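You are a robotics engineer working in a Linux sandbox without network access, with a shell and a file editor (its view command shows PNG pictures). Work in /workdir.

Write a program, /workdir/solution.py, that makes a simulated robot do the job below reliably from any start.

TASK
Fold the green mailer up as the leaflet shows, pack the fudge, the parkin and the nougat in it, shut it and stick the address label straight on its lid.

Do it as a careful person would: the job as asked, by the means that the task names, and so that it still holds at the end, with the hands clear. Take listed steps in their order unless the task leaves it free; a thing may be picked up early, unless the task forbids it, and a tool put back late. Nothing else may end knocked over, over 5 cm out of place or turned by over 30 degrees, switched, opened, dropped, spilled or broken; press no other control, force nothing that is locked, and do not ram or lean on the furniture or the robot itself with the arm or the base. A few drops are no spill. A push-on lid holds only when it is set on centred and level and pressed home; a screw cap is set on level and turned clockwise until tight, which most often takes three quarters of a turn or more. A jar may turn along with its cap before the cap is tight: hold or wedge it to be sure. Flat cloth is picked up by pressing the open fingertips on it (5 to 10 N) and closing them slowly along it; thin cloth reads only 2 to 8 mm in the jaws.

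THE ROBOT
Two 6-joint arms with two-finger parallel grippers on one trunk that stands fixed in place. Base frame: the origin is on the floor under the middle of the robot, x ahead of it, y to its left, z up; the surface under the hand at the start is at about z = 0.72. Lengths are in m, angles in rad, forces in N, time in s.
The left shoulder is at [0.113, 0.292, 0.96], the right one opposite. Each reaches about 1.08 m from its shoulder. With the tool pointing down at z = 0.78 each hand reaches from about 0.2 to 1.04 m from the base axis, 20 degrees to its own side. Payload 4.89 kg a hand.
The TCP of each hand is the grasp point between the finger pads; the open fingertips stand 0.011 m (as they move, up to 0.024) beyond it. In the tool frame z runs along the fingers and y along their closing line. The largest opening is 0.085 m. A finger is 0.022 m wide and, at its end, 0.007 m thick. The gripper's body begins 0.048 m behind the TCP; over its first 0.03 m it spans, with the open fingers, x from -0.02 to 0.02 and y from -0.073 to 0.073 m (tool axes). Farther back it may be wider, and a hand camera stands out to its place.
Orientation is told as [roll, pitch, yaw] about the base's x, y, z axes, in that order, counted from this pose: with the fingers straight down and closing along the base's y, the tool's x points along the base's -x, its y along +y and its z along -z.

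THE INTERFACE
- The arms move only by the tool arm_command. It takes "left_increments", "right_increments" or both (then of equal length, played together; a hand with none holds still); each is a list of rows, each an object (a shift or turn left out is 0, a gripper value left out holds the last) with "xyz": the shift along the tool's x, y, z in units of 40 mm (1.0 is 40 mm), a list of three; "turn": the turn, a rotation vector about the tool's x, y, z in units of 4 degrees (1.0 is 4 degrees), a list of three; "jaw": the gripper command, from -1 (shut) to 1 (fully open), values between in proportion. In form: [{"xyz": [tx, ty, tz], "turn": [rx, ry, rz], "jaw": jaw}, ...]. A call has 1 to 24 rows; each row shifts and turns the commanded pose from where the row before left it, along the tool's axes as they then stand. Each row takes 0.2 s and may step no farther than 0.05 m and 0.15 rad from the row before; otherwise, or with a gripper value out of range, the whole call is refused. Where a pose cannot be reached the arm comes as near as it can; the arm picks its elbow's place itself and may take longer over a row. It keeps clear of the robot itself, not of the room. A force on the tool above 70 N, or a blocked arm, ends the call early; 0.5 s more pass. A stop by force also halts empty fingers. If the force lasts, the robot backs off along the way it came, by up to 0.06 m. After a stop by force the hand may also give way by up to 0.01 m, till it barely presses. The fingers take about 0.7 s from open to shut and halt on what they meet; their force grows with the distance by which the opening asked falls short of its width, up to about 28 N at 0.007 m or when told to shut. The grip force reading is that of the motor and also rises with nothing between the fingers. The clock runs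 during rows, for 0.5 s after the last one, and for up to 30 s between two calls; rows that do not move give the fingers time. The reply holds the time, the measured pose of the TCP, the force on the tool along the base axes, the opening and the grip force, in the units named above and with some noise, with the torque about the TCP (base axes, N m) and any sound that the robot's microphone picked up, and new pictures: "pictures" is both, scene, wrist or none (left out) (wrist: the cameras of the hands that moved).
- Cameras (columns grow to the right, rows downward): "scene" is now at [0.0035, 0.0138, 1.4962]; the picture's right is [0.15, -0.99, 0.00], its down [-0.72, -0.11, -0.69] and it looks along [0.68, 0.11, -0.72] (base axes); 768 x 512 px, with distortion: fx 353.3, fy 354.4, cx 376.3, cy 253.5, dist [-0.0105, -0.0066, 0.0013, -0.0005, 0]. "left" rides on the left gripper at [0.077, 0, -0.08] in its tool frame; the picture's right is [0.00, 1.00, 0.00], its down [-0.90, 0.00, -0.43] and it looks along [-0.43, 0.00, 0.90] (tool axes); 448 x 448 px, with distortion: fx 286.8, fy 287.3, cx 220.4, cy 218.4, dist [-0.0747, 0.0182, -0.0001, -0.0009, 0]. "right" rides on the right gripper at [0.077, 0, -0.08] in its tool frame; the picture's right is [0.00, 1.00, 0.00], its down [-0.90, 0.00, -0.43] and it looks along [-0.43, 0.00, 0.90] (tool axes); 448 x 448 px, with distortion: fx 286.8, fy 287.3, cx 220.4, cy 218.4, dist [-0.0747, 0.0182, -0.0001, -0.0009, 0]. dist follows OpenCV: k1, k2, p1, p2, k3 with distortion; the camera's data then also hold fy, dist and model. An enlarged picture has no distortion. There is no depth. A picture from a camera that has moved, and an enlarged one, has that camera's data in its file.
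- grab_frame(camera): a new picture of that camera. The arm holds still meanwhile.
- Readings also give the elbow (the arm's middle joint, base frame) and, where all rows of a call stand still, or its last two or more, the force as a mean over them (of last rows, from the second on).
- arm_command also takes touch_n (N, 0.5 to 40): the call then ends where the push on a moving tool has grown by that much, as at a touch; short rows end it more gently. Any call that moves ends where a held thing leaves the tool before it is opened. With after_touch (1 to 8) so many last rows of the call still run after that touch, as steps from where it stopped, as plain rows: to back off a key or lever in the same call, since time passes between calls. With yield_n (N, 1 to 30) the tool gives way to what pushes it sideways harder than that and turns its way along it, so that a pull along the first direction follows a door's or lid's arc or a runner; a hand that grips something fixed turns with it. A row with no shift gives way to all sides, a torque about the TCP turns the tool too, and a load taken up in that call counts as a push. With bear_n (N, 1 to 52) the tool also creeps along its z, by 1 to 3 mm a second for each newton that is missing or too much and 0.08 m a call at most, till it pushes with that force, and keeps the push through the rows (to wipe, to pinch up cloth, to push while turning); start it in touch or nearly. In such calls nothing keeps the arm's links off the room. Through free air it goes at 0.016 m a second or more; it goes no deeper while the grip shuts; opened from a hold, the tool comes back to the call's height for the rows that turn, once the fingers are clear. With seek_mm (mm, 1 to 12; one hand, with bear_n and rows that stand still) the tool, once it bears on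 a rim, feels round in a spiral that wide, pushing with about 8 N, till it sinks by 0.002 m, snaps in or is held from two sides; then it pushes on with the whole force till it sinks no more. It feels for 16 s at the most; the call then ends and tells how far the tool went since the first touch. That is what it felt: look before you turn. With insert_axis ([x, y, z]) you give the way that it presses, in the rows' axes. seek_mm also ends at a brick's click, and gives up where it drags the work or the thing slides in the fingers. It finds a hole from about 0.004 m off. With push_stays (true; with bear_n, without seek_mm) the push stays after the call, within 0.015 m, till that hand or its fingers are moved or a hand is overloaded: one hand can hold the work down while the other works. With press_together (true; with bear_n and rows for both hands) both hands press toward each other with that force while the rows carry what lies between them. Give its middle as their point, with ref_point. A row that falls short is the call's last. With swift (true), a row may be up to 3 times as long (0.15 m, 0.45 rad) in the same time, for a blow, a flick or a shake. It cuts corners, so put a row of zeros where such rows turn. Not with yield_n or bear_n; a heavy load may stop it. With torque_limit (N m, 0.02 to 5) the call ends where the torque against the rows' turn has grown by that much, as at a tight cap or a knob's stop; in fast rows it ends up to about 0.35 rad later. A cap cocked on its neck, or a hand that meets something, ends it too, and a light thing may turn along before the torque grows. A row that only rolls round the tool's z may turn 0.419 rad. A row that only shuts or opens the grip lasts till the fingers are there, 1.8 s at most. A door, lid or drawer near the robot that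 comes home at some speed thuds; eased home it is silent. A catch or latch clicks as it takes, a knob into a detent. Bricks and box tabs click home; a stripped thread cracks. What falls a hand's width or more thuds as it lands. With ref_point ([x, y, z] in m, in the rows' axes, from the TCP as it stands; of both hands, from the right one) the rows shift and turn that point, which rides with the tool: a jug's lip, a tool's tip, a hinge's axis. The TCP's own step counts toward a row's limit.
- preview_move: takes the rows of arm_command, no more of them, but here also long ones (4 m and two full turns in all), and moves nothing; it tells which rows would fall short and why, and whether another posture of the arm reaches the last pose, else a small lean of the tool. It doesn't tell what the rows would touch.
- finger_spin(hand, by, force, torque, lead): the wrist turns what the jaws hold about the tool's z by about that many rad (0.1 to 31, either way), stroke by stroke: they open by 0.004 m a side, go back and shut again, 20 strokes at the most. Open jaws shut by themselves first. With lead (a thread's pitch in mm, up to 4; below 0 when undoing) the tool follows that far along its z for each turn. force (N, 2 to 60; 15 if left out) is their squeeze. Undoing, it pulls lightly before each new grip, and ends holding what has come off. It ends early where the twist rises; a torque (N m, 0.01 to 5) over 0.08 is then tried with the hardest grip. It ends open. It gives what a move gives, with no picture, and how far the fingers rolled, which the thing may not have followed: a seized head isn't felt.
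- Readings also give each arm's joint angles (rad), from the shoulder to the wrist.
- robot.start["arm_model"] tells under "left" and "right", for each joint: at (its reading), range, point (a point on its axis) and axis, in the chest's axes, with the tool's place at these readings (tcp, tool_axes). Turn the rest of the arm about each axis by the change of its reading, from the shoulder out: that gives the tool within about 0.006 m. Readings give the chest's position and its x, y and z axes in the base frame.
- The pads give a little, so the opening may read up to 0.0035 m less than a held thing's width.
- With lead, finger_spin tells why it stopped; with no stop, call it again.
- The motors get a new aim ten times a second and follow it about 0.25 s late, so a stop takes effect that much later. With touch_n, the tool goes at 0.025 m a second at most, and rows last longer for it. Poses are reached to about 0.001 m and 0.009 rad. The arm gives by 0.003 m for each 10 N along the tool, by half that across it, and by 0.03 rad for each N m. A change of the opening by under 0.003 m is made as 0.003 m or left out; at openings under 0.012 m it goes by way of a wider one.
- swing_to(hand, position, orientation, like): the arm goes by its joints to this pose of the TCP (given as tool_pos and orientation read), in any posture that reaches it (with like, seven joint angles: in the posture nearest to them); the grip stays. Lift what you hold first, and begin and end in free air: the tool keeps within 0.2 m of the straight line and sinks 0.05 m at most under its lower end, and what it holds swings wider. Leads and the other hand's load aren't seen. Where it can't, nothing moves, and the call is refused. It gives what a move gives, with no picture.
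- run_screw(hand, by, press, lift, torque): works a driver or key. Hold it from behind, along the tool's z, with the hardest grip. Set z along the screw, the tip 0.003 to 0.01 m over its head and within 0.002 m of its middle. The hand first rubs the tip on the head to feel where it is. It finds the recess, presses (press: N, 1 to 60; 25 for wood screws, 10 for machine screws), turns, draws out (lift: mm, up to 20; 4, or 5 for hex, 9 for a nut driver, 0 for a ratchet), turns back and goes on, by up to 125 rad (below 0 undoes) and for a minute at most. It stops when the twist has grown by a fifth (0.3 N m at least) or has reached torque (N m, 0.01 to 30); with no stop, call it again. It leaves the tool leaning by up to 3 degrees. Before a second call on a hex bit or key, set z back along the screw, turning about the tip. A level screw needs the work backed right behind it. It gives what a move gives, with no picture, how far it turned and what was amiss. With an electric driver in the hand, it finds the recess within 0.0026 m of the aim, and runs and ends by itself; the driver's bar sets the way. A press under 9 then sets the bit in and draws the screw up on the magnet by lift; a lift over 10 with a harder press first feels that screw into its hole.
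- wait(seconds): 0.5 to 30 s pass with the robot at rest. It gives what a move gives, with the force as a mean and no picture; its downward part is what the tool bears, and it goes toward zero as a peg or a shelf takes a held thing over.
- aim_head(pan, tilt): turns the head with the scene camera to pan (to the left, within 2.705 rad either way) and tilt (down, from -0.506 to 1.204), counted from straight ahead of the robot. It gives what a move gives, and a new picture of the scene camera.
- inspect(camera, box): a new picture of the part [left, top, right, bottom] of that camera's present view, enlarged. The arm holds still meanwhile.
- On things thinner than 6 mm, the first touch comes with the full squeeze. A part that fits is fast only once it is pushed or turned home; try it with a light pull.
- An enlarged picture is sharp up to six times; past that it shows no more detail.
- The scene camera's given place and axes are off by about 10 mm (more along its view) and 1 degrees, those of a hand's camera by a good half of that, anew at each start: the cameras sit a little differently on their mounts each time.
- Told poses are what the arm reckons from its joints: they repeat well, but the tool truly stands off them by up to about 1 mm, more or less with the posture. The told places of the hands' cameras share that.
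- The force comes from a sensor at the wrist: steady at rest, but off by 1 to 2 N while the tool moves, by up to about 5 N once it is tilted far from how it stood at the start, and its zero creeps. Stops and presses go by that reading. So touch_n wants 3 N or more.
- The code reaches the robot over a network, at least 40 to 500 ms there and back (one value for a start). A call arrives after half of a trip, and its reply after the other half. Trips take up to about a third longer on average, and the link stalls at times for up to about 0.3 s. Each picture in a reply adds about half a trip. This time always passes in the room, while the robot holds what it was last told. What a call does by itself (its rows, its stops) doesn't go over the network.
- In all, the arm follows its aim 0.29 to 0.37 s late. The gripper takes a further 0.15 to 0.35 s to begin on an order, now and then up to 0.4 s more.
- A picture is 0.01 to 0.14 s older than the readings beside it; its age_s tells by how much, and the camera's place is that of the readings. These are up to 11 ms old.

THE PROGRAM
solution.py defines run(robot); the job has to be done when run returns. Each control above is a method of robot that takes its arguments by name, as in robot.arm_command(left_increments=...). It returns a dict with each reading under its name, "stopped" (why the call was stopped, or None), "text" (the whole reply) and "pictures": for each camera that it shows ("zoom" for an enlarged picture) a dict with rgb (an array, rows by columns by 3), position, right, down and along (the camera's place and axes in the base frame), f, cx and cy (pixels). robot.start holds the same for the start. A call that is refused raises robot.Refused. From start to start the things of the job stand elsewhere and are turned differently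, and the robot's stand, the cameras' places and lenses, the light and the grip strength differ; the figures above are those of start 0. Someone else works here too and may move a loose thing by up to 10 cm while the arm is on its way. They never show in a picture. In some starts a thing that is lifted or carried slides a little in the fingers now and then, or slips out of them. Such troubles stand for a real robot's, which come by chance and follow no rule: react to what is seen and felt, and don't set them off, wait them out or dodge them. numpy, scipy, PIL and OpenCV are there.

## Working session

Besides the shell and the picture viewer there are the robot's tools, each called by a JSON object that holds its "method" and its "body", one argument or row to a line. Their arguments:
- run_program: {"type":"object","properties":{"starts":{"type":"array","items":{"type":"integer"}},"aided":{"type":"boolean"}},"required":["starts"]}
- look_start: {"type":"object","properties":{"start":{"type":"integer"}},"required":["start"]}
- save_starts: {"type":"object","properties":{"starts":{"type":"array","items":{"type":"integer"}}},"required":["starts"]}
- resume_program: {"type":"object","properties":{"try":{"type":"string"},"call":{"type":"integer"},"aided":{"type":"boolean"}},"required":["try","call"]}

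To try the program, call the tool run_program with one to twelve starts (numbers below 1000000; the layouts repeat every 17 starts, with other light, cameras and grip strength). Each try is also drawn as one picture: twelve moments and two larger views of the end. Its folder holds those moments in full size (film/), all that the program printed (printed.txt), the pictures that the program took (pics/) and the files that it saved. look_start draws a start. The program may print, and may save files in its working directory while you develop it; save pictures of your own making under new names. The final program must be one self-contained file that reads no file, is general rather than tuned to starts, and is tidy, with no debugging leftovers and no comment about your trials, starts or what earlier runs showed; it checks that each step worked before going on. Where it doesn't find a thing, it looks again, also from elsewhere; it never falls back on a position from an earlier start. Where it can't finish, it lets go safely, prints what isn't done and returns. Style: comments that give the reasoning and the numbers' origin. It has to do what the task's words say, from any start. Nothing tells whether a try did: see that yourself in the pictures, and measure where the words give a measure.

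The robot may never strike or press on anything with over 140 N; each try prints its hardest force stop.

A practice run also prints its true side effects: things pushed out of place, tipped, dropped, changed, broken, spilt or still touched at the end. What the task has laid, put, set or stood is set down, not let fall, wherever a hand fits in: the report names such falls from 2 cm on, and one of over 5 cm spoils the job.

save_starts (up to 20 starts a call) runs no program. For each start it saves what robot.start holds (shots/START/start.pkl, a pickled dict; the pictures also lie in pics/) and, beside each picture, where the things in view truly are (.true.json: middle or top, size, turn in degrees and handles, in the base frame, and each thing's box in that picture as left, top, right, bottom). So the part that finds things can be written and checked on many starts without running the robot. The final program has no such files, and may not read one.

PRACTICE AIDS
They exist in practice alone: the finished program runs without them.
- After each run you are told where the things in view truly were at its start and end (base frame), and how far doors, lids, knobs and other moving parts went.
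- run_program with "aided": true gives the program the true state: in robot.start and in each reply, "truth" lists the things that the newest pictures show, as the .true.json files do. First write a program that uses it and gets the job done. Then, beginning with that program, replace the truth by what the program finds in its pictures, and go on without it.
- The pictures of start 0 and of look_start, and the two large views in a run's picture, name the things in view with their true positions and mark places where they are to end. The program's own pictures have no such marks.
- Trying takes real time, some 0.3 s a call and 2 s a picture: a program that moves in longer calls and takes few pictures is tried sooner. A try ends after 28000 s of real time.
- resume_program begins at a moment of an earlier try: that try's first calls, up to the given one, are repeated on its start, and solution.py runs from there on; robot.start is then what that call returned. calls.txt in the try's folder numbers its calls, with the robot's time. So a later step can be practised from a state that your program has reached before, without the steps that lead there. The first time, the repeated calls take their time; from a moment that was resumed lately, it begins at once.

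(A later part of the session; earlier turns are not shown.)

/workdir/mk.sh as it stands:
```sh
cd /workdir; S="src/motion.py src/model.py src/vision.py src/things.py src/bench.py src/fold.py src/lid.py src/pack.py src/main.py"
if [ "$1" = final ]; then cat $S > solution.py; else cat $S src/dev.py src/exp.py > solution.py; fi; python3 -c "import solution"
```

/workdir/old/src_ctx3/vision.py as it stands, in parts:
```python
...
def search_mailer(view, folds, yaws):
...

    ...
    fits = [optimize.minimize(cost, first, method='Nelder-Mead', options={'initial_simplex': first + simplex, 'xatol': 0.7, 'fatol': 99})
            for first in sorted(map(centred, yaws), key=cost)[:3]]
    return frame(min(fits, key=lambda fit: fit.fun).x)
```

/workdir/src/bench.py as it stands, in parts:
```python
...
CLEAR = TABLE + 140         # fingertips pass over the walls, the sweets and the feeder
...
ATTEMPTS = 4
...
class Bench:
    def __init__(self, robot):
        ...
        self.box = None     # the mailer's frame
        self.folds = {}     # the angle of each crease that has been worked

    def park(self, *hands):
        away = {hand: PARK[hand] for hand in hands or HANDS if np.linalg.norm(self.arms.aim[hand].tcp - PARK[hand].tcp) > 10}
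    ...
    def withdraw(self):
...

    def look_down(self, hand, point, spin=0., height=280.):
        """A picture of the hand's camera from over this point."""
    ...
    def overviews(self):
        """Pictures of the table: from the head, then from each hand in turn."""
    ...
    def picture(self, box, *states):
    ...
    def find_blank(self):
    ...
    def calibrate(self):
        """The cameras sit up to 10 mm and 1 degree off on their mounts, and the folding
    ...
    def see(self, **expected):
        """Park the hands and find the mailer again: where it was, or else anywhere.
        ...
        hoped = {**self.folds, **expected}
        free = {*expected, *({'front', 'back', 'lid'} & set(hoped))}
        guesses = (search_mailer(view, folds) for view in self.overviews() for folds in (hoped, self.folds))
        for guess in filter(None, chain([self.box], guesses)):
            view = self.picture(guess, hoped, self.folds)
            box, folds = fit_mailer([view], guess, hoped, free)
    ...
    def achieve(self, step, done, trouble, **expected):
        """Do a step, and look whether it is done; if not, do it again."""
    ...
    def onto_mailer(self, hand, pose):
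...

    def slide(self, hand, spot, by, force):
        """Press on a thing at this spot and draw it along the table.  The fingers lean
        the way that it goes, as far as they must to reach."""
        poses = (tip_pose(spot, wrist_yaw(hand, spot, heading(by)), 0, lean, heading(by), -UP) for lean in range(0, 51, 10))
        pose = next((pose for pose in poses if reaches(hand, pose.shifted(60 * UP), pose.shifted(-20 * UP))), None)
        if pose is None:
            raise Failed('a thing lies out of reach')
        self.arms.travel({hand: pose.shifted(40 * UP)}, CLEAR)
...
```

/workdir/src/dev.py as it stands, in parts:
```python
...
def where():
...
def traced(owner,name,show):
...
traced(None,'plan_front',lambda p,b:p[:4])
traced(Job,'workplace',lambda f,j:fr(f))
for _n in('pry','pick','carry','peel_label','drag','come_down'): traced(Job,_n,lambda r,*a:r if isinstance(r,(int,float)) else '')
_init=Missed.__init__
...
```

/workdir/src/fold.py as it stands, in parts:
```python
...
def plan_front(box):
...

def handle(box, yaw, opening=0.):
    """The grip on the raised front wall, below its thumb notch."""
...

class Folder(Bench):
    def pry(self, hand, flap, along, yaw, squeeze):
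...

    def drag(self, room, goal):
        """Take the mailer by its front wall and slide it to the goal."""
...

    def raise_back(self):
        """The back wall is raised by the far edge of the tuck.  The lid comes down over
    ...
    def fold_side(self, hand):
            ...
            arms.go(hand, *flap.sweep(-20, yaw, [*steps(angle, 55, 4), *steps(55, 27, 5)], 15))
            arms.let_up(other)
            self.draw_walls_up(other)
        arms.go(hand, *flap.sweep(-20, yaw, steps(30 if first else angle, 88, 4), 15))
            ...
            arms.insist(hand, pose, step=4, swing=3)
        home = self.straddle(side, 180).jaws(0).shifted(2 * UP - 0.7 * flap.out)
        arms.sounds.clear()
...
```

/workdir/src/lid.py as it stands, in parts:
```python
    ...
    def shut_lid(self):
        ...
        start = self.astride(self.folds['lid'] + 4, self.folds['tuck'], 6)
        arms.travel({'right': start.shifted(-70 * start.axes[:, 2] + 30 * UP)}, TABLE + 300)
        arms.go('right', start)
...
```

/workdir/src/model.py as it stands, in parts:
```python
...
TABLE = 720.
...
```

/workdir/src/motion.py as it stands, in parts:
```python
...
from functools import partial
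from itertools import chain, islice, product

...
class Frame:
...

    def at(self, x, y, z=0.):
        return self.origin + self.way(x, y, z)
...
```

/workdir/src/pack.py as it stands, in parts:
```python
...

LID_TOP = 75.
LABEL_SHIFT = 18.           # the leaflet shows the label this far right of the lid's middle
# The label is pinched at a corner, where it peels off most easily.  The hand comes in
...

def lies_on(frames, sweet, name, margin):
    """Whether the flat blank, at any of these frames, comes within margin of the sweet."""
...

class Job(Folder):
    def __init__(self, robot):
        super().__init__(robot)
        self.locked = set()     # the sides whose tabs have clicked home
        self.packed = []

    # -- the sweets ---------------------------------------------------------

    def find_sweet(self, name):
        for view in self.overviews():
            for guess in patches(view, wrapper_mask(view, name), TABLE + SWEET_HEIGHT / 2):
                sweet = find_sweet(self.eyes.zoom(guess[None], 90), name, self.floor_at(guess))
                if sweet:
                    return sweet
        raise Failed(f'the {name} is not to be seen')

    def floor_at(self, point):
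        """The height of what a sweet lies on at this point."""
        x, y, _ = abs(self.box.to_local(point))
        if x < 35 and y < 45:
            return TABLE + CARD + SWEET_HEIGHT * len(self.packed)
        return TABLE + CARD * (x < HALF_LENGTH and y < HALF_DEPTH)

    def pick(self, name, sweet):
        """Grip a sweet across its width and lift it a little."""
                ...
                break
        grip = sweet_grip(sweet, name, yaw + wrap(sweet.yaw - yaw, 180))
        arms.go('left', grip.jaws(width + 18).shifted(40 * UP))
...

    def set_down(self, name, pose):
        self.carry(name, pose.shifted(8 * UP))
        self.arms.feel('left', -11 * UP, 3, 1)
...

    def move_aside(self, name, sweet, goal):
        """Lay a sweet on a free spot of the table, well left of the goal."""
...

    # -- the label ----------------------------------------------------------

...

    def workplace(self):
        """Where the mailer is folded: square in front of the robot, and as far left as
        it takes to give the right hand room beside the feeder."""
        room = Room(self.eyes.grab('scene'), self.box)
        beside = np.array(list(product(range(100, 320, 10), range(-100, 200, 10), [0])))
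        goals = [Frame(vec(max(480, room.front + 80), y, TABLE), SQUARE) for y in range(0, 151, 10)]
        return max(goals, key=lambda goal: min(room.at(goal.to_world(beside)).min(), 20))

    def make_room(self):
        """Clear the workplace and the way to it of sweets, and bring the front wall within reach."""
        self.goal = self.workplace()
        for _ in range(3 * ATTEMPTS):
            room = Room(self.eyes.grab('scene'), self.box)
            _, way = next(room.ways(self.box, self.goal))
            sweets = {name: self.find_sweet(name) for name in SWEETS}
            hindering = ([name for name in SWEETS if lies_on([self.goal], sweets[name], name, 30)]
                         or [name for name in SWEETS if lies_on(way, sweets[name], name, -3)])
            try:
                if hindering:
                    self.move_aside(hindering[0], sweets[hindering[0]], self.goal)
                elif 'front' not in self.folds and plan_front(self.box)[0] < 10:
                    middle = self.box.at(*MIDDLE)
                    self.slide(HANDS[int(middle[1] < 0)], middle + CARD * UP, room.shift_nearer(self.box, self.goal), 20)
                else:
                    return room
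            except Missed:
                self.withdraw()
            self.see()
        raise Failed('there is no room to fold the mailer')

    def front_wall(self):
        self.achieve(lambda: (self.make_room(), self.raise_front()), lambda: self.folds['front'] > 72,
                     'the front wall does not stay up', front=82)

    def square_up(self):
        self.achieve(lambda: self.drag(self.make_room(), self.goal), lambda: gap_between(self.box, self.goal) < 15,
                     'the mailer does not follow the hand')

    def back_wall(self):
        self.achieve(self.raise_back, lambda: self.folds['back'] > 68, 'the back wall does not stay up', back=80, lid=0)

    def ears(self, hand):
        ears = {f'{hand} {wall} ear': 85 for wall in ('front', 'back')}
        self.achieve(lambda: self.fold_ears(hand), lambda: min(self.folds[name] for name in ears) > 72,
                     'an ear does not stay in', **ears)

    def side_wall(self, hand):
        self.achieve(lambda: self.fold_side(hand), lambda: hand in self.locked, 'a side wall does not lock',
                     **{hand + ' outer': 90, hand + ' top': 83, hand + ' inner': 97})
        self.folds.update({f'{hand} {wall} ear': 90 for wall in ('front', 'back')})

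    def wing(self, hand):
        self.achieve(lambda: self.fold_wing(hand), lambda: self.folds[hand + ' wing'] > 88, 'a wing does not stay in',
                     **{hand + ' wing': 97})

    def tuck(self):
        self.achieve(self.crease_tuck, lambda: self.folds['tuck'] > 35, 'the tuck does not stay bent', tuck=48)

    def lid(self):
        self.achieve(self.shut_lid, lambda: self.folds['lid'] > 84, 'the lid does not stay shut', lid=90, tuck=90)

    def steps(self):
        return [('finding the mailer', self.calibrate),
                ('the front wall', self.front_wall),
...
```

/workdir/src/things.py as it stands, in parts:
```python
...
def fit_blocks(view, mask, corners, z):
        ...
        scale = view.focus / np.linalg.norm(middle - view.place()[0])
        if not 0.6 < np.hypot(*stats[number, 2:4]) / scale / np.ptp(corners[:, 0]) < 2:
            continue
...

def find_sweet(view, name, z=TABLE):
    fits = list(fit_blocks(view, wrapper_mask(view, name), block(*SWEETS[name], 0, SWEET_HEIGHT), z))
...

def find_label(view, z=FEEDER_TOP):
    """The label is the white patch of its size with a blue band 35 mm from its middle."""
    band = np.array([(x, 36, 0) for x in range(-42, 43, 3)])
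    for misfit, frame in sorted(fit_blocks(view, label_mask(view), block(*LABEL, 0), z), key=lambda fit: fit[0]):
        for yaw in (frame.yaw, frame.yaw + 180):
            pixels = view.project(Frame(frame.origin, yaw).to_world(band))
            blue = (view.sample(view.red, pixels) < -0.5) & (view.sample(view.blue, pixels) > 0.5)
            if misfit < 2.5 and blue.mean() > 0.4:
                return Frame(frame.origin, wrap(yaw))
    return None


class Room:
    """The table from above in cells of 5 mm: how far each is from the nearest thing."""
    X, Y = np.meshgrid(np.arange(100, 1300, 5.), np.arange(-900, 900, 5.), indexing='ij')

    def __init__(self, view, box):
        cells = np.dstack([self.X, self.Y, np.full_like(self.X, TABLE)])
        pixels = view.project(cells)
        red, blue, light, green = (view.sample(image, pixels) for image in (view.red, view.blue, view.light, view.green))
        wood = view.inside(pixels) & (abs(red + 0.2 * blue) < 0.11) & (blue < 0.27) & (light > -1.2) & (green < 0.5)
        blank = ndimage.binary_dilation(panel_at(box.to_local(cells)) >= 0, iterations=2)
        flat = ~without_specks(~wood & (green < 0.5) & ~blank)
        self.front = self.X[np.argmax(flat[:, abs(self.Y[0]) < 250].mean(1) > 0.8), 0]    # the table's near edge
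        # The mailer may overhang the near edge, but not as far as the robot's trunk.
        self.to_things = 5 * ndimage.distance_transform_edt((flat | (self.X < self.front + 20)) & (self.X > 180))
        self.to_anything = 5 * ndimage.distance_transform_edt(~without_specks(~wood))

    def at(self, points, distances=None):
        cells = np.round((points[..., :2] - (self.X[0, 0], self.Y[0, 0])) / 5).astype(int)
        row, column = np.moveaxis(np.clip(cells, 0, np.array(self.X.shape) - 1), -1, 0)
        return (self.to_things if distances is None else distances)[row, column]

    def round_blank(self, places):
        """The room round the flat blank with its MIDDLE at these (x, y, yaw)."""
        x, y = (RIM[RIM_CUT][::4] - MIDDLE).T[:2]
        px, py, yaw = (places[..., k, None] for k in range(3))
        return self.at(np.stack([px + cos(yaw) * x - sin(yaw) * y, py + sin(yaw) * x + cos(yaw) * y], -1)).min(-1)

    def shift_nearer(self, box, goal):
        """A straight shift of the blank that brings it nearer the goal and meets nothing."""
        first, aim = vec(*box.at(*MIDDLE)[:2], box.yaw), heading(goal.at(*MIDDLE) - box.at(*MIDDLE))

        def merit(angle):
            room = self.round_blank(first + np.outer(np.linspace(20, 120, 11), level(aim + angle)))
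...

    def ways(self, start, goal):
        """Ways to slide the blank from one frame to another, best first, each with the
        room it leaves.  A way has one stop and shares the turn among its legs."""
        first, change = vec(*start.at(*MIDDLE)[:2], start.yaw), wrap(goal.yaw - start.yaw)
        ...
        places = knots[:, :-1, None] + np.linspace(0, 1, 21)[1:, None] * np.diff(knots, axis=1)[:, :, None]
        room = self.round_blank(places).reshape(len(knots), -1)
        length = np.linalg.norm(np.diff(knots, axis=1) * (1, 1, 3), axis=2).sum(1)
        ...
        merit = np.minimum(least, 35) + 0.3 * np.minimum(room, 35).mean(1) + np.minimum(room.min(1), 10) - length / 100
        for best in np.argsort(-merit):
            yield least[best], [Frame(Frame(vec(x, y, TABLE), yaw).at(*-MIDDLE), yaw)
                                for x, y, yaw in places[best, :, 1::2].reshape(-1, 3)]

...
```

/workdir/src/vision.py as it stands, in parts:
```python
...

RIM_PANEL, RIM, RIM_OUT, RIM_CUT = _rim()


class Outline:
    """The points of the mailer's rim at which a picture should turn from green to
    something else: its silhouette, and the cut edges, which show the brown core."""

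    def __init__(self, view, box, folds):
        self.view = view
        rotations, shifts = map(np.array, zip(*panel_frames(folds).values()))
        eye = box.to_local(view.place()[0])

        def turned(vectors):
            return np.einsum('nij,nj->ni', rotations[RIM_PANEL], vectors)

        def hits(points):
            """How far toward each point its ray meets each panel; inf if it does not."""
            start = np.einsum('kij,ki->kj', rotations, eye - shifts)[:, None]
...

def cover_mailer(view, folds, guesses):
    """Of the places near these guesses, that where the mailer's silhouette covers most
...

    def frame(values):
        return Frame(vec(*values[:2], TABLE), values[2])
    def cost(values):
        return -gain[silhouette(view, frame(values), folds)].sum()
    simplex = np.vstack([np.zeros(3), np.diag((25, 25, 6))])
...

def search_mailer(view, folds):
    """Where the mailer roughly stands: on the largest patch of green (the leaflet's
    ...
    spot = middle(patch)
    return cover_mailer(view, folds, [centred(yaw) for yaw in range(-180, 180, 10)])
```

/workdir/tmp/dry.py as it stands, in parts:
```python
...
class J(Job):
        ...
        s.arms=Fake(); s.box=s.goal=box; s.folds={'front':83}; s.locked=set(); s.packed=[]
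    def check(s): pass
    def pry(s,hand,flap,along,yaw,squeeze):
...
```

```bash
cd /workdir; python3 - <<'E'
import re
def sub(f,a,b,cnt=1):
    s=open(f).read(); assert s.count(a)>=1,(f,a[:60]); assert cnt!=1 or s.count(a)==1,(f,a[:60],s.count(a)); open(f,'w').write(s.replace(a,b))
def between(f,a,b,new):
    s=open(f).read(); i=s.index(a); j=s.index(b,i) if b else len(s); open(f,'w').write(s[:i]+new+s[j:])
V='src/vision.py'
sub(V,'''RIM_PANEL, RIM, RIM_OUT, RIM_CUT = _rim()
''','''RIM_PANEL, RIM, RIM_OUT, RIM_CUT = _rim()


def folded(folds, panel, points):
    """Where these points of the blank, on the panels so numbered, lie in the mailer."""
    rotations, shifts = map(np.array, zip(*panel_frames(folds).values()))
    return np.einsum('nij,nj->ni', rotations[panel], points) + shifts[panel]


def clearance(hand, pose, box, folds):
    """Room between an arm and what stands up of the mailer; negative if the pose can't be reached."""
    if not reaches(hand, pose):
        return -1e3
    rim, balls = folded(folds, RIM_PANEL, RIM), arm_balls(hand, pose)
    rim = box.to_world(rim[rim[:, 2] > 10])
    return (np.linalg.norm(rim[:, None] - balls[:, :3], axis=2) - balls[:, 3]).min(initial=1e3)
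''')
sub(V,'''        rotations, shifts = map(np.array, zip(*panel_frames(folds).values()))
        points = box.to_world(np.einsum('nij,nj->ni', rotations[self.panel], self.flat) + shifts[self.panel])
''','''        points = box.to_world(folded(folds, self.panel, self.flat))
''')
between(V,'def cover_mailer','    def frame(values)','''def coverage(view):
    """A function that tells how much green, less how much table, a state of the mailer covers."""
    gain = np.where(view.green > 0.5, 1, view.screened - 1)[::4, ::4]
    return lambda box, folds: gain[silhouette(view, box, folds)].sum()


def cover_mailer(view, folds, guesses):
    """Of the places near these guesses, that where the mailer covers the green best."""
    covered = coverage(view)

''')
sub(V,"return -gain[silhouette(view, frame(values), folds)].sum()","return -covered(frame(values), folds)")
sub(V,"def search_mailer(view, folds):","def search_mailer(view, folds, yaws=range(-180, 180, 10)):")
sub(V,"[centred(yaw) for yaw in range(-180, 180, 10)]","map(centred, yaws)")

T='src/things.py'
sub(T,"np.ptp(corners[:, 0]) < 2:","np.ptp(corners[:, 0]) < 3:")
between(T,'def find_label','class Room','''def find_label(view, z=FEEDER_TOP):
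    """The label is the white patch of its size with a blue band 36 mm from its middle."""
    band = np.array([(x, 36, 0) for x in range(-42, 43, 2)])

    def blueness(frame):
        return view.sample(view.blue - view.red, view.project(frame.to_world(band))).mean()
    for misfit, frame in sorted(fit_blocks(view, label_mask(view), block(*LABEL, 0), z), key=lambda fit: fit[0]):
        other, label = sorted((Frame(frame.origin, wrap(frame.yaw + half)) for half in (0, 180)), key=blueness)
        if misfit < 2.5 and blueness(label) > blueness(other) + 0.25:
            return label
    return None


def sweet_points(sweet, name):
    """Points all over a sweet's underside."""
    return sweet.to_world(list(product(*[np.linspace(-size / 2, size / 2, 7) for size in SWEETS[name]], [0])))


''')
between(T,'class Room','    def at(self','''class Room:
    """The table from above in cells of 5 mm: how far each is from the nearest thing.
    The sweets that are given count as loose, and have a map of their own."""
    X, Y = np.meshgrid(np.arange(100, 1300, 5.), np.arange(-900, 900, 5.), indexing='ij')
    CELLS = np.dstack([X, Y, np.full_like(X, TABLE)])

    def __init__(self, view, box, sweets=()):
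        pixels = view.project(self.CELLS)
        red, blue, light, green = (view.sample(image, pixels) for image in (view.red, view.blue, view.light, view.green))
        wood = view.inside(pixels) & (abs(red + 0.2 * blue) < 0.11) & (blue < 0.27) & (light > -1.2) & (green < 0.5)
        loose = np.zeros_like(wood)
        for sweet in sweets:    # 55 mm to its corners, and its top hides 20 mm more of the table
            loose |= (np.linalg.norm(self.CELLS - sweet.origin, axis=2) < 80) & (green < 0.5) & ~wood
        blank = self.to_blank([box]) <= 10
        flat = ~without_specks(~wood & (green < 0.5) & ~blank & ~loose)
        self.front = self.X[np.argmax(flat[:, abs(self.Y[0]) < 250].mean(1) > 0.8), 0]    # the table's near edge
        # The mailer may overhang the near edge, but not as far as the robot's trunk.
        self.to_things = self.distances(~(flat | (self.X < self.front + 20)) | (self.X < 185))
        self.to_anything = self.distances(without_specks(~wood & ~loose))
        self.to_sweets = self.distances(without_specks(loose))

    @staticmethod
    def distances(taken):
        return 5 * ndimage.distance_transform_edt(~taken) if taken.any() else np.full(taken.shape, 1e3)

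    def to_blank(self, frames):
        """The distances from all that the flat blank covers at these frames."""
        return self.distances(np.any([panel_at(frame.to_local(self.CELLS)) >= 0 for frame in frames], axis=0))

''')
between(T,'    def at(self','    def ways','''    def at(self, points, distances):
        cells = np.round((points[..., :2] - (self.X[0, 0], self.Y[0, 0])) / 5).astype(int)
        row, column = np.moveaxis(np.clip(cells, 0, np.array(self.X.shape) - 1), -1, 0)
        return distances[row, column]

    def free_shift(self, outline, aim, distances):
        """A straight shift of 120 mm, about the way of aim, on which this outline meets nothing."""
        def merit(angle):
            return min(*[self.at(outline + far * level(heading(aim) + angle), distances).min() for far in range(20, 121, 10)], 15) - abs(angle) / 10
        return 120 * level(heading(aim) + max(range(-70, 71, 10), key=merit))

''')
between(T,'        room = self.round_blank(places)','        for best in np','''        x, y = (RIM[RIM_CUT][::4] - MIDDLE).T[:2]
        px, py, yaw = np.moveaxis(places.reshape(len(knots), -1, 3, 1), 2, 0)
        rim = np.stack([px + cos(yaw) * x - sin(yaw) * y, py + sin(yaw) * x + cos(yaw) * y], -1)
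        room, spare = (self.at(rim, distances).min(-1) for distances in (self.to_things, self.to_sweets))
        length = np.linalg.norm(np.diff(knots, axis=1) * (1, 1, 3), axis=2).sum(1)
        # Near its start the blank has only the room that it was given.
        merit = (np.minimum(room[:, 4:].min(1), 30) + np.minimum(room.min(1), 10) + 0.3 * np.minimum(room, 35).mean(1)
                 + 0.3 * np.minimum(spare.min(1), 30) + 0.2 * np.minimum(spare, 30).mean(1) - length / 100)
''')
sub(T,'''        for best in np.argsort(-merit):
            yield least[best], [Frame(Frame(vec(x, y, TABLE), yaw).at(*-MIDDLE), yaw)
                                for x, y, yaw in places[best, :, 1::2].reshape(-1, 3)]''','''        for best in np.argsort(-merit)[:400]:
            yield [Frame(Frame(vec(x, y, TABLE), yaw).at(*-MIDDLE), yaw) for x, y, yaw in places[best, :, 1::2].reshape(-1, 3)]''')
sub(T,'''best first, each with the
        room it leaves.  A way has''','''the roomiest first.
        A way has''')

B='src/bench.py'
sub(B,"        self.folds = {}     # the angle of each crease that has been worked\n","        self.folds = {}     # the angle of each crease that has been worked\n        self.locked = set()     # the sides whose tabs have clicked home\n")
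sub(B,"height=280.):","height=300.):")
between(B,"        free = {*expected,","            view = self.picture(guess",'''        free = {*expected, *({'front', 'back', 'lid'} & set(hoped))} - ({'front', 'back'} if self.locked else set())
        yaws = self.box.yaw + np.arange(-60, 61, 10)    # once shut, it looks the same from behind
        guesses = (search_mailer(view, folds, yaws) for view in self.overviews() for folds in (hoped, self.folds))
        for guess in filter(None, chain([self.box], guesses)):
''')
between(B,"    def slide(self","        if pose is None",'''    def slide(self, hand, spot, by, force):
        """Press on a thing at this spot and draw it along the table.  The fingers lean
        the way that it goes, as far as they must to reach and to clear the mailer."""
        poses = (tip_pose(spot, wrist_yaw(hand, spot, heading(by), period), 0, lean, heading(by), -UP)
                 for lean in range(0, 51, 10) for period in (180, 360))
        pose = next((pose for pose in poses if min(clearance(hand, pose.shifted(z * UP), self.box, self.folds) for z in (0, 60)) > 0), None)
''')
sub('src/motion.py',"chain, islice, product","chain, product")

F='src/fold.py'
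between(F,"def handle(box","class Folder",'''def plan_drag(box, ways, along=0.):
    """The first of these ways that a hand can follow with the front wall in its grip,
    this far along it and below the thumb notch: (way, hand, poses), or None."""
    for way in ways:
        middle = way[len(way) // 2]
        for hand, flip in product(sorted(HANDS, key=lambda hand: SIDE[hand] * middle.origin[1]), (0, 180)):
            offset = wrist_yaw(hand, middle.origin, middle.yaw + flip) - middle.yaw
            poses = [tip_pose(at.at(along, -HALF_DEPTH, 32), at.yaw + offset) for at in (box, *way)]
            if all(abs(pose.yaw - wrist_middle(hand, pose.tcp)) < 160 and reaches(hand, pose.shifted(50 * UP)) for pose in poses):
                return way, hand, poses
    return None


''')
between(F,"    def drag(self","    def raise_back",'''    def drag(self, plan):
        """Take the mailer by its front wall and slide it along a planned way."""
        if plan is None:
            raise Failed('no hand can slide the mailer to a free place')
        arms, (_, hand, poses) = self.arms, plan
        self.onto_mailer(hand, poses[0].jaws(60))
        arms.jaws(hand, 0)
        stopped = arms.opening(hand) < 1 or arms.go(hand, *poses[1:], step=20, swing=4)
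        arms.jaws(hand, 60)
        turned = arms.aim[hand].yaw - poses[0].yaw
        offset = turn(turned * UP) @ (self.box.origin - poses[0].tcp)
        self.box = Frame(vec(*(arms.aim[hand].tcp + offset)[:2], TABLE), wrap(self.box.yaw + turned))
        if stopped:
            raise Missed('the front wall slipped from the fingers')

''')
between(F,"        home = self.straddle(side, 180)","        arms.let_up(other)\n\0" if 0 else None,'''        self.push_tabs(hand)
        for pose in roll[::-1]:
            arms.insist(hand, pose, step=10)
        arms.let_up(other)

    def push_tabs(self, hand):
        """Squeeze the rolled wall, which brings its tabs over the slots, and push it down.
        The pads begin to slide at about 30 N, with the arm 12 mm behind its aim; each
        stroke takes the tabs a little deeper, until both click."""
        arms, side = self.arms, SIDE[hand]
        home = self.straddle(side, 180).jaws(0).shifted(self.box.way(-0.7 * side, 0, 2))
        arms.sounds.clear()
        for _ in range(2 * ATTEMPTS):
            arms.insist(hand, home, step=2)
            if not 7 < arms.opening(hand) < 13:     # three layers of card
                return
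            for depth in (10, 14, 17, 20):
                clicked = len(arms.sounds) >= 2
                arms.insist(hand, home.shifted(-depth * UP), step=2)
                if clicked:
                    break
            arms.insist(hand, replace(arms.aim[hand], tcp=arms.measured(hand).tcp), step=5)
            arms.insist(hand, arms.aim[hand].jaws(20))
            if len(arms.sounds) >= 2:
                self.locked.add(hand)
                self.folds.update({'front': 89.5, 'back': 89.5, hand + ' front ear': 90, hand + ' back ear': 90,
                                   hand + ' outer': 90, hand + ' top': 82, hand + ' inner': 98})
                return
            arms.insist(hand, home.jaws(20))
''')
L='src/lid.py'
sub(L,"start.shifted(-70 * start.axes[:, 2] + 30 * UP)","start.shifted(-40 * start.axes[:, 2] + 15 * UP)")
s=open(L).read(); open(L,'w').write(s+'''        self.see_lid()

    def see_lid(self):
        """From the head, a lid that stands ajar has the outline of a shut one.  So a hand
        looks from the side, with its camera 200 mm over the table and nearly level."""
        self.park()
        self.arms.travel({'left': tip_pose(self.box.at(-200, 0, 210), self.box.yaw, OPEN, 55, self.box.yaw + 180)}, TABLE + 210)
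        covered = coverage(self.eyes.grab('left'))
        states = [{**self.folds, 'lid': lid, 'tuck': tuck} for lid in range(90, -1, -3) for tuck in range(90, 29, -6)]
        self.folds = max(states, key=partial(covered, self.box))
''')

P='src/pack.py'
between(P,"def lies_on","    # -- the sweets ---",'''class Job(Folder):
    def __init__(self, robot):
        super().__init__(robot)
        self.goal = None        # where the mailer is folded
        self.packed = []

''')
between(P,"    def find_sweet","    def floor_at",'''    def find_sweet(self, name):
        """Each patch of its colour is looked at enlarged, and else by the left hand from above."""
        for view in self.overviews():
            guesses = patches(view, wrapper_mask(view, name), TABLE + SWEET_HEIGHT / 2)
            closer = chain((self.eyes.zoom(guess[None], 90) for guess in guesses),
                           (self.look_down('left', guess) for guess in guesses))
            for guess, close in zip([*guesses, *guesses], closer):
                sweet = find_sweet(close, name, self.floor_at(guess))
                if sweet:
                    return sweet
        raise Failed(f'the {name} is not to be seen')

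''')
between(P,"    def pick(self","        grip = sweet_grip(sweet, name, yaw + wrap",'''    def can_grip(self, name, sweet):
        grip = sweet_grip(sweet, name, wrist_yaw('left', sweet.origin, sweet.yaw, 180)).jaws(SWEETS[name][1] + 18)
        return min(clearance('left', grip.shifted(z * UP), self.box, self.folds) for z in (0, 60, 120)) > 0

    def draw_out(self, name, sweet):
        """Slide a sweet that can't be gripped where it lies toward the free table left of the mailer."""
        self.park()
        room = Room(self.eyes.grab('scene'), self.box, [sweet])
        by = room.free_shift(sweet_points(sweet, name), self.goal.at(-380, 100) - sweet.origin, room.to_anything)
        self.slide('left', sweet.origin + SWEET_HEIGHT * UP, by, 8)

    def pick(self, name, sweet):
        """Grip a sweet across its width and lift it a little."""
        arms, width = self.arms, SWEETS[name][1]
        for _ in range(ATTEMPTS):
            if not self.can_grip(name, sweet):
                self.draw_out(name, sweet)
                raise Missed('it had to be drawn out')
            yaw = wrist_yaw('left', sweet.origin, sweet.yaw, 180)
            arms.travel({'left': sweet_grip(sweet, name, yaw).jaws(OPEN).at_height(CLEAR)}, CLEAR)
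            before, sweet = sweet, find_sweet(self.eyes.grab('left'), name, sweet.origin[2])
            if sweet is None:
                raise Missed('it is no longer there')
            if np.linalg.norm(sweet.origin - before.origin) < 15:
                break
''')
between(P,"    def move_aside","    # -- the label",'''    def move_aside(self, name, sweet, way):
        """Lay a sweet on a free spot of the table, left of the goal and off the blank's way."""
        self.park()
        room = Room(self.eyes.grab('scene'), self.box, [sweet])
        spots = self.goal.to_world(list(product(range(-330, -700, -20), range(-80, 320, 20), [0])))
        free = np.minimum(room.at(spots, room.to_anything), room.at(spots, room.to_blank([self.goal, *way])) - 15)
        spot = spots[np.argmax(np.minimum(free, 90) - np.linalg.norm(spots - sweet.origin, axis=1) / 20 - 99 * (spots[:, 0] > 830))]
        self.pick(name, sweet)
        put = sweet_grip(Frame(spot, 0), name, wrist_yaw('left', spot, self.arms.aim['left'].yaw, 180))
        self.carry(name, self.arms.aim['left'].at_height(LOW), put.at_height(LOW))
        self.set_down(name, put)

    def lay_ready(self, name):
        """Make sure that a sweet lies where the hands that fold pass it, and where the lid
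        will neither hide it nor bar the way to it."""
        for _ in range(ATTEMPTS + 2):
            sweet = self.find_sweet(name)
            x, y, _ = self.goal.to_local(sweet_points(sweet, name)).T
            if self.goal.to_local(sweet.origin)[0] < -LANE and ((x < -300) | (y > 110)).all():
                return
            try:
                self.move_aside(name, sweet, [])
            except Missed:
                self.withdraw()
        raise Failed(f'the {name} is in the way')

    def pack(self, name):
        """The sweets are stacked in the middle, where neither the wings nor the tuck meet them."""
        arms = self.arms
        for _ in range(ATTEMPTS + 2):
            try:
                self.put_back()
                self.pick(name, self.find_sweet(name))
                if abs(self.box.to_local(arms.aim['left'].tip)[0]) > HALF_LENGTH:
                    self.bring_beside(name)
                place = Frame(self.box.at(0, 4, CARD + SWEET_HEIGHT * len(self.packed)), self.box.yaw + 90)
                put = sweet_grip(place, name, place.yaw)
                put = put.shifted(-self.slid(name) * level(place.yaw))
                self.set_down(name, put, arms.aim['left'].at_height(OVER_WALL), put.at_height(OVER_WALL))
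                arms.go('left', put.at_height(OVER_WALL).jaws(OPEN), put.at_height(CLEAR).shifted(self.box.way(0, -14)).jaws(OPEN))
                sweet = find_sweet(self.eyes.grab('left'), name, place.origin[2])
                arms.go('left', arms.aim['left'].shifted(self.box.way(-LANE, -20)))
                if sweet and (abs(place.to_local(sweet.origin)[:2]) < (9, 15)).all() and abs(wrap(sweet.yaw - place.yaw, 180)) < 10:
                    self.packed.append(name)
                    return
            except Missed:
                self.withdraw()
                self.see()
        raise Failed(f'the {name} is not in the mailer')

    def bring_beside(self, name):
        """Carry the sweet round the lid's wing to the left wall, and see that the mailer is still there."""
        low = self.arms.aim['left'].at_height(LOW)
        x, y, _ = self.box.to_local(low.tip)
        self.carry(name, low, low.shifted(self.box.way(min(0, -LANE - x), 0)), tip_pose(self.box.at(-LANE, 10, LOW - TABLE), self.box.yaw + 90))
        try:
            self.check()
        except Missed:
            self.set_down(name, self.arms.aim['left'].at_height(TABLE + 3))
            raise
        self.carry(name, tip_pose(self.box.at(-200, -8, LOW - TABLE), self.box.yaw + 90))

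    def slid(self, name):
        """How far the sweet has slid lengthwise between the fingers."""
        pose = self.arms.aim['left']
        held = find_sweet(self.eyes.grab('left'), name, pose.tip[2] - 3)
        return np.clip((held.origin - pose.tip) @ level(pose.yaw) - 12, -20, 20) if held else 0.

''')
sub(P,'''    def set_down(self, name, pose):
        self.carry(name, pose.shifted(8 * UP))''','''    def set_down(self, name, pose, *by_way_of):
        self.carry(name, *by_way_of, pose.shifted(8 * UP))''')
sub(P,"LID_TOP = 75.\n",'''# Sweets are carried just over the others, and lifted over the wall only at the last.
LOW, OVER_WALL = TABLE + 30, TABLE + 90
LANE = 265.                 # this far left of the mailer's middle, gripper and camera pass the lid's wing
LID_TOP = 75.
''')
between(P,"    def workplace","    def back_wall",'''    def workplace(self):
        """Where the mailer is folded: square in front of the robot, or as far left as it
        takes to give the right hand room beside the feeder.  It is then turned so that
        the right hand still reaches the tuck, and set so that the table is under its flaps."""
        room = Room(self.eyes.grab('scene'), self.box)
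        beside = np.array(list(product(range(100, 320, 10), range(-100, 200, 10), [0])))
        goals = [Frame(vec(max(480, room.front + 80 + 0.8 * y), y, TABLE), SQUARE - y / 6) for y in range(0, 151, 10)]
        return max(goals, key=lambda goal: min(room.at(goal.to_world(beside), room.to_things).min(), 20))

    def make_room(self):
        """Clear the workplace and the way to it of sweets, and bring the front wall within
        reach.  Returns the plan for sliding the mailer there."""
        for _ in range(3 * ATTEMPTS):
            sweets = {name: self.find_sweet(name) for name in SWEETS}
            self.park()
            room = Room(self.eyes.grab('scene'), self.box, sweets.values())
            plan = plan_drag(self.box, room.ways(self.box, self.goal))
            way = [Frame(self.box.at(0, -40), self.box.yaw), *(plan[0] if plan else next(room.ways(self.box, self.goal)))]
            swept = room.to_blank(way)
            hindering = [name for name in SWEETS if room.at(sweet_points(sweets[name], name), swept).min() < 10]
            try:
                if hindering:
                    self.move_aside(hindering[0], sweets[hindering[0]], way)
                elif 'front' not in self.folds and plan_front(self.box)[0] < 10:
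                    middle = self.box.at(*MIDDLE)
                    by = room.free_shift(self.box.to_world(RIM[RIM_CUT]), self.goal.at(*MIDDLE) - middle, room.to_things)
                    self.slide(HANDS[int(middle[1] < 0)], middle + CARD * UP, by, 20)
                else:
                    return plan
            except Missed:
                self.withdraw()
            self.see()
        raise Failed('there is no room to fold the mailer')

    def put_back(self):
        """Slide the mailer back to its place if someone has moved it."""
        if gap_between(self.box, self.goal) > 35:
            self.drag(plan_drag(self.box, [[self.goal]], -60))      # beside the sweets
            self.see()

    def work(self, step, done, trouble, **expected):
        self.achieve(lambda: (self.put_back(), step()), done, trouble, **expected)

    def find_mailer(self):
        self.calibrate()
        self.goal = self.workplace()

    def front_wall(self):
        self.achieve(lambda: (self.make_room(), self.raise_front()), lambda: self.folds['front'] > 72,
                     'the front wall does not stay up', front=82)

    def square_up(self):
        self.achieve(lambda: self.drag(self.make_room()), lambda: gap_between(self.box, self.goal) < 15,
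                     'the mailer does not follow the hand')
        for name in SWEETS:
            self.lay_ready(name)

''')
between(P,"    def back_wall","    def steps(self)",'''    def back_wall(self):
        self.work(self.raise_back, lambda: self.folds['back'] > 68, 'the back wall does not stay up', back=80, lid=0)

    def ears(self, hand):
        ears = {f'{hand} {wall} ear': 85 for wall in ('front', 'back')}
        self.work(partial(self.fold_ears, hand), lambda: min(self.folds[name] for name in ears) > 72,
                  'an ear does not stay in', **ears)

    def side_wall(self, hand):
        self.work(partial(self.fold_side, hand), lambda: hand in self.locked, 'a side wall does not lock')

    def wing(self, hand):
        self.work(partial(self.fold_wing, hand), lambda: self.folds[hand + ' wing'] > 88, 'a wing does not stay in',
                  **{hand + ' wing': 97})

    def tuck(self):
        self.work(self.crease_tuck, lambda: self.folds['tuck'] > 35, 'the tuck does not stay bent', tuck=48)

    def lid(self):
        self.work(self.shut_lid, lambda: self.folds['lid'] > 83, 'the lid does not stay shut')

''')
sub(P,"('finding the mailer', self.calibrate)","('finding the mailer', self.find_mailer)")
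sub('src/dev.py',"'peel_label','drag','come_down'","'peel_label','drag','slid','draw_out','slide'")
sub('src/dev.py',"traced(Job,'workplace'","traced(Job,'see_lid',lambda v,j:seen(j))\ntraced(Job,'workplace'")
E
sh mk.sh final; cat > tmp/p2.py <<'E'
from vt import *
for s in range(int(sys.argv[1]),int(sys.argv[2])):
    st=pickle.load(open(f'/workdir/shots/{s}/start.pkl','rb'))
    T={t['name']:t for t in json.load(open(f'/workdir/shots/{s}/pics/000_scene.true.json'))['things']}
    class R: start=st
    j=Job(R); v=j.eyes.scene; j.eyes.grab=lambda c:v; j.park=lambda *a:None
    t0=time.time()
    j.box=j.find_blank(); goal=j.goal=j.workplace(); sw={n:tfr(T[n]) for n in SWEETS if n in T}; room=Room(v,j.box,sw.values())
    plan=plan_drag(j.box,room.ways(j.box,goal)); way=plan[0] if plan else next(room.ways(j.box,goal))
    o=f'{s:2d} goal {goal.origin[:2]} {goal.yaw:.0f} edge {room.front} room {min(room.at(f.to_world(RIM),room.to_things).min() for f in way[2:]):.0f} {plan and plan[1]}'
    p=plan_front(j.box); o+=f' front {p[0]:.0f}'
    if p[0]<10: o+=f' shift {room.free_shift(j.box.to_world(RIM[RIM_CUT]),goal.at(*MIDDLE)-j.box.at(*MIDDLE),room.to_things).round()}'
    way=[Frame(j.box.at(0,-40),j.box.yaw)]+way; swept=room.to_blank(way)
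    for n in sw:
        x,y,_=goal.to_local(sweet_points(sw[n],n)).T
        hin=room.at(sweet_points(sw[n],n),swept).min()<10; ready=goal.to_local(sw[n].origin)[0]<-LANE and ((x<-300)|(y>110)).all()
        o+=' '+n[0]+':'+'H'*int(hin)+'m'*int(not ready)+'S'*int(not j.can_grip(n,sw[n]))
    print(o,f'{time.time()-t0:.1f}s')
E
cd tmp; python3 p2.py 0 17;  python3 dry.py "[(480,0,-90),(500,60,-100),(480,110,-108)]"
```

```text
 0 goal [480.   0.] -90 edge 350.0 room 32 left front 32 f: p: n: 1.6s
 1 goal [480.   0.] -90 edge 345.0 room 82 left front 32 f:S p: n: 1.1s
 2 goal [480.   0.] -90 edge 300.0 room 120 right front 32 f: p: n: 1.9s
 3 goal [480.  80.] -103 edge 245.0 room 60 left front 32 f: p:Hm n: 1.2s
 4 goal [480.   0.] -90 edge 345.0 room 35 right front 32 f:m p:mS n:m 1.3s
 5 goal [480.   0.] -90 edge 310.0 room 35 right front -1000 shift [-105.   57.    0.] f:Hm p: n:Hm 1.5s
 6 goal [480.  90.] -105 edge 285.0 room 40 left front 32 f:m p: n: 1.7s
 7 goal [480.   0.] -90 edge 340.0 room 120 right front 30 f: p: n:m 1.2s
 8 goal [480.   0.] -90 edge 185.0 room 60 right front 32 f: p:m n: 2.1s
 9 goal [480.   0.] -90 edge 270.0 room 45 left front 32 f: p: n: 1.4s
10 goal [485.   0.] -90 edge 405.0 room 89 right front 32 f:HmS p:mS n: 1.1s
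11 goal [480.   0.] -90 edge 210.0 room 60 left front 32 f: p:m n: 1.5s
12 goal [480.   0.] -90 edge 305.0 room 35 right front 32 f:Hm p: n: 1.9s
13 goal [480.   0.] -90 edge 320.0 room 43 left front 32 f: p:H n: 1.3s
14 goal [480.  70.] -102 edge 245.0 room 46 left front 32 f:Hm p: n: 1.4s
15 goal [480.  70.] -102 edge 250.0 room 32 left front 32 f:Hm p: n: 1.4s
16 goal [480. 120.] -110 edge 200.0 room 15 left front 32 f: p: n: 1.4s

(480,0,-90)  back:23/6/103   lear:310/110/50   rear:310/110/50   rside:364/80/44   lside:364/80/35   lwing:284/99/124   rwing:284/99/124   tuck:203/91/99 Traceback (most recent call last):
  File "/workdir/tmp/dry.py", line 51, in <module>
    for g in eval(sys.argv[1]): dry(*g)
                                ~~~^^^^
  File "/workdir/tmp/dry.py", line 46, in dry
    j.crease_tuck(); j.folds['tuck']=49; report(j,'tuck'); j.shut_lid(); report(j,'shut')
                                                           ~~~~~~~~~~^^
  File "/workdir/solution.py", line 1426, in shut_lid
    self.see_lid()
    ~~~~~~~~~~~~^^
  File "/workdir/solution.py", line 1433, in see_lid
    covered = coverage(self.eyes.grab('left'))
                       ^^^^^^^^^
AttributeError: 'J' object has no attribute 'eyes'
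```

```bash
cd /workdir/tmp; sed -i "s/    def check(s): pass/    def check(s): pass\n    def see_lid(s): s.park(); s.arms.travel({'left': tip_pose(s.box.at(-200, 0, 210), s.box.yaw, OPEN, 55, s.box.yaw + 180)}, TABLE + 210)/" dry.py; python3 dry.py "[(480,0,-90),(485,0,-90),(480,70,-102),(480,120,-110)]"; cd ..; sh mk.sh
```

```text
(480,0,-90)  back:23/6/103   lear:310/110/50   rear:310/110/50   rside:364/80/44   lside:364/80/35   lwing:284/99/124   rwing:284/99/124   tuck:203/91/99   shut:11/57/84   label:264/110/40 
(485,0,-90)  back:18/5/103   lear:305/110/50   rear:305/110/50   rside:360/80/44   lside:360/80/35   lwing:279/99/124   rwing:279/99/124   tuck:200/91/99   shut:10/57/85   label:260/110/40 
(480,70,-102)  back:29/18/103   lear:216/129/50   rear:387/90/50   rside:326/87/44   lside:330/58/35   lwing:192/123/124   rwing:372/76/124   tuck:177/76/96   shut:16/37/83   label:317/90/40 
(480,120,-110)  back:38/28/103   lear:161/123/50   rear:374/76/50   rside:288/74/36   lside:299/44/35   lwing:139/118/124   rwing:392/61/124   tuck:157/61/76   shut:30/27/60   label:324/76/40 
```

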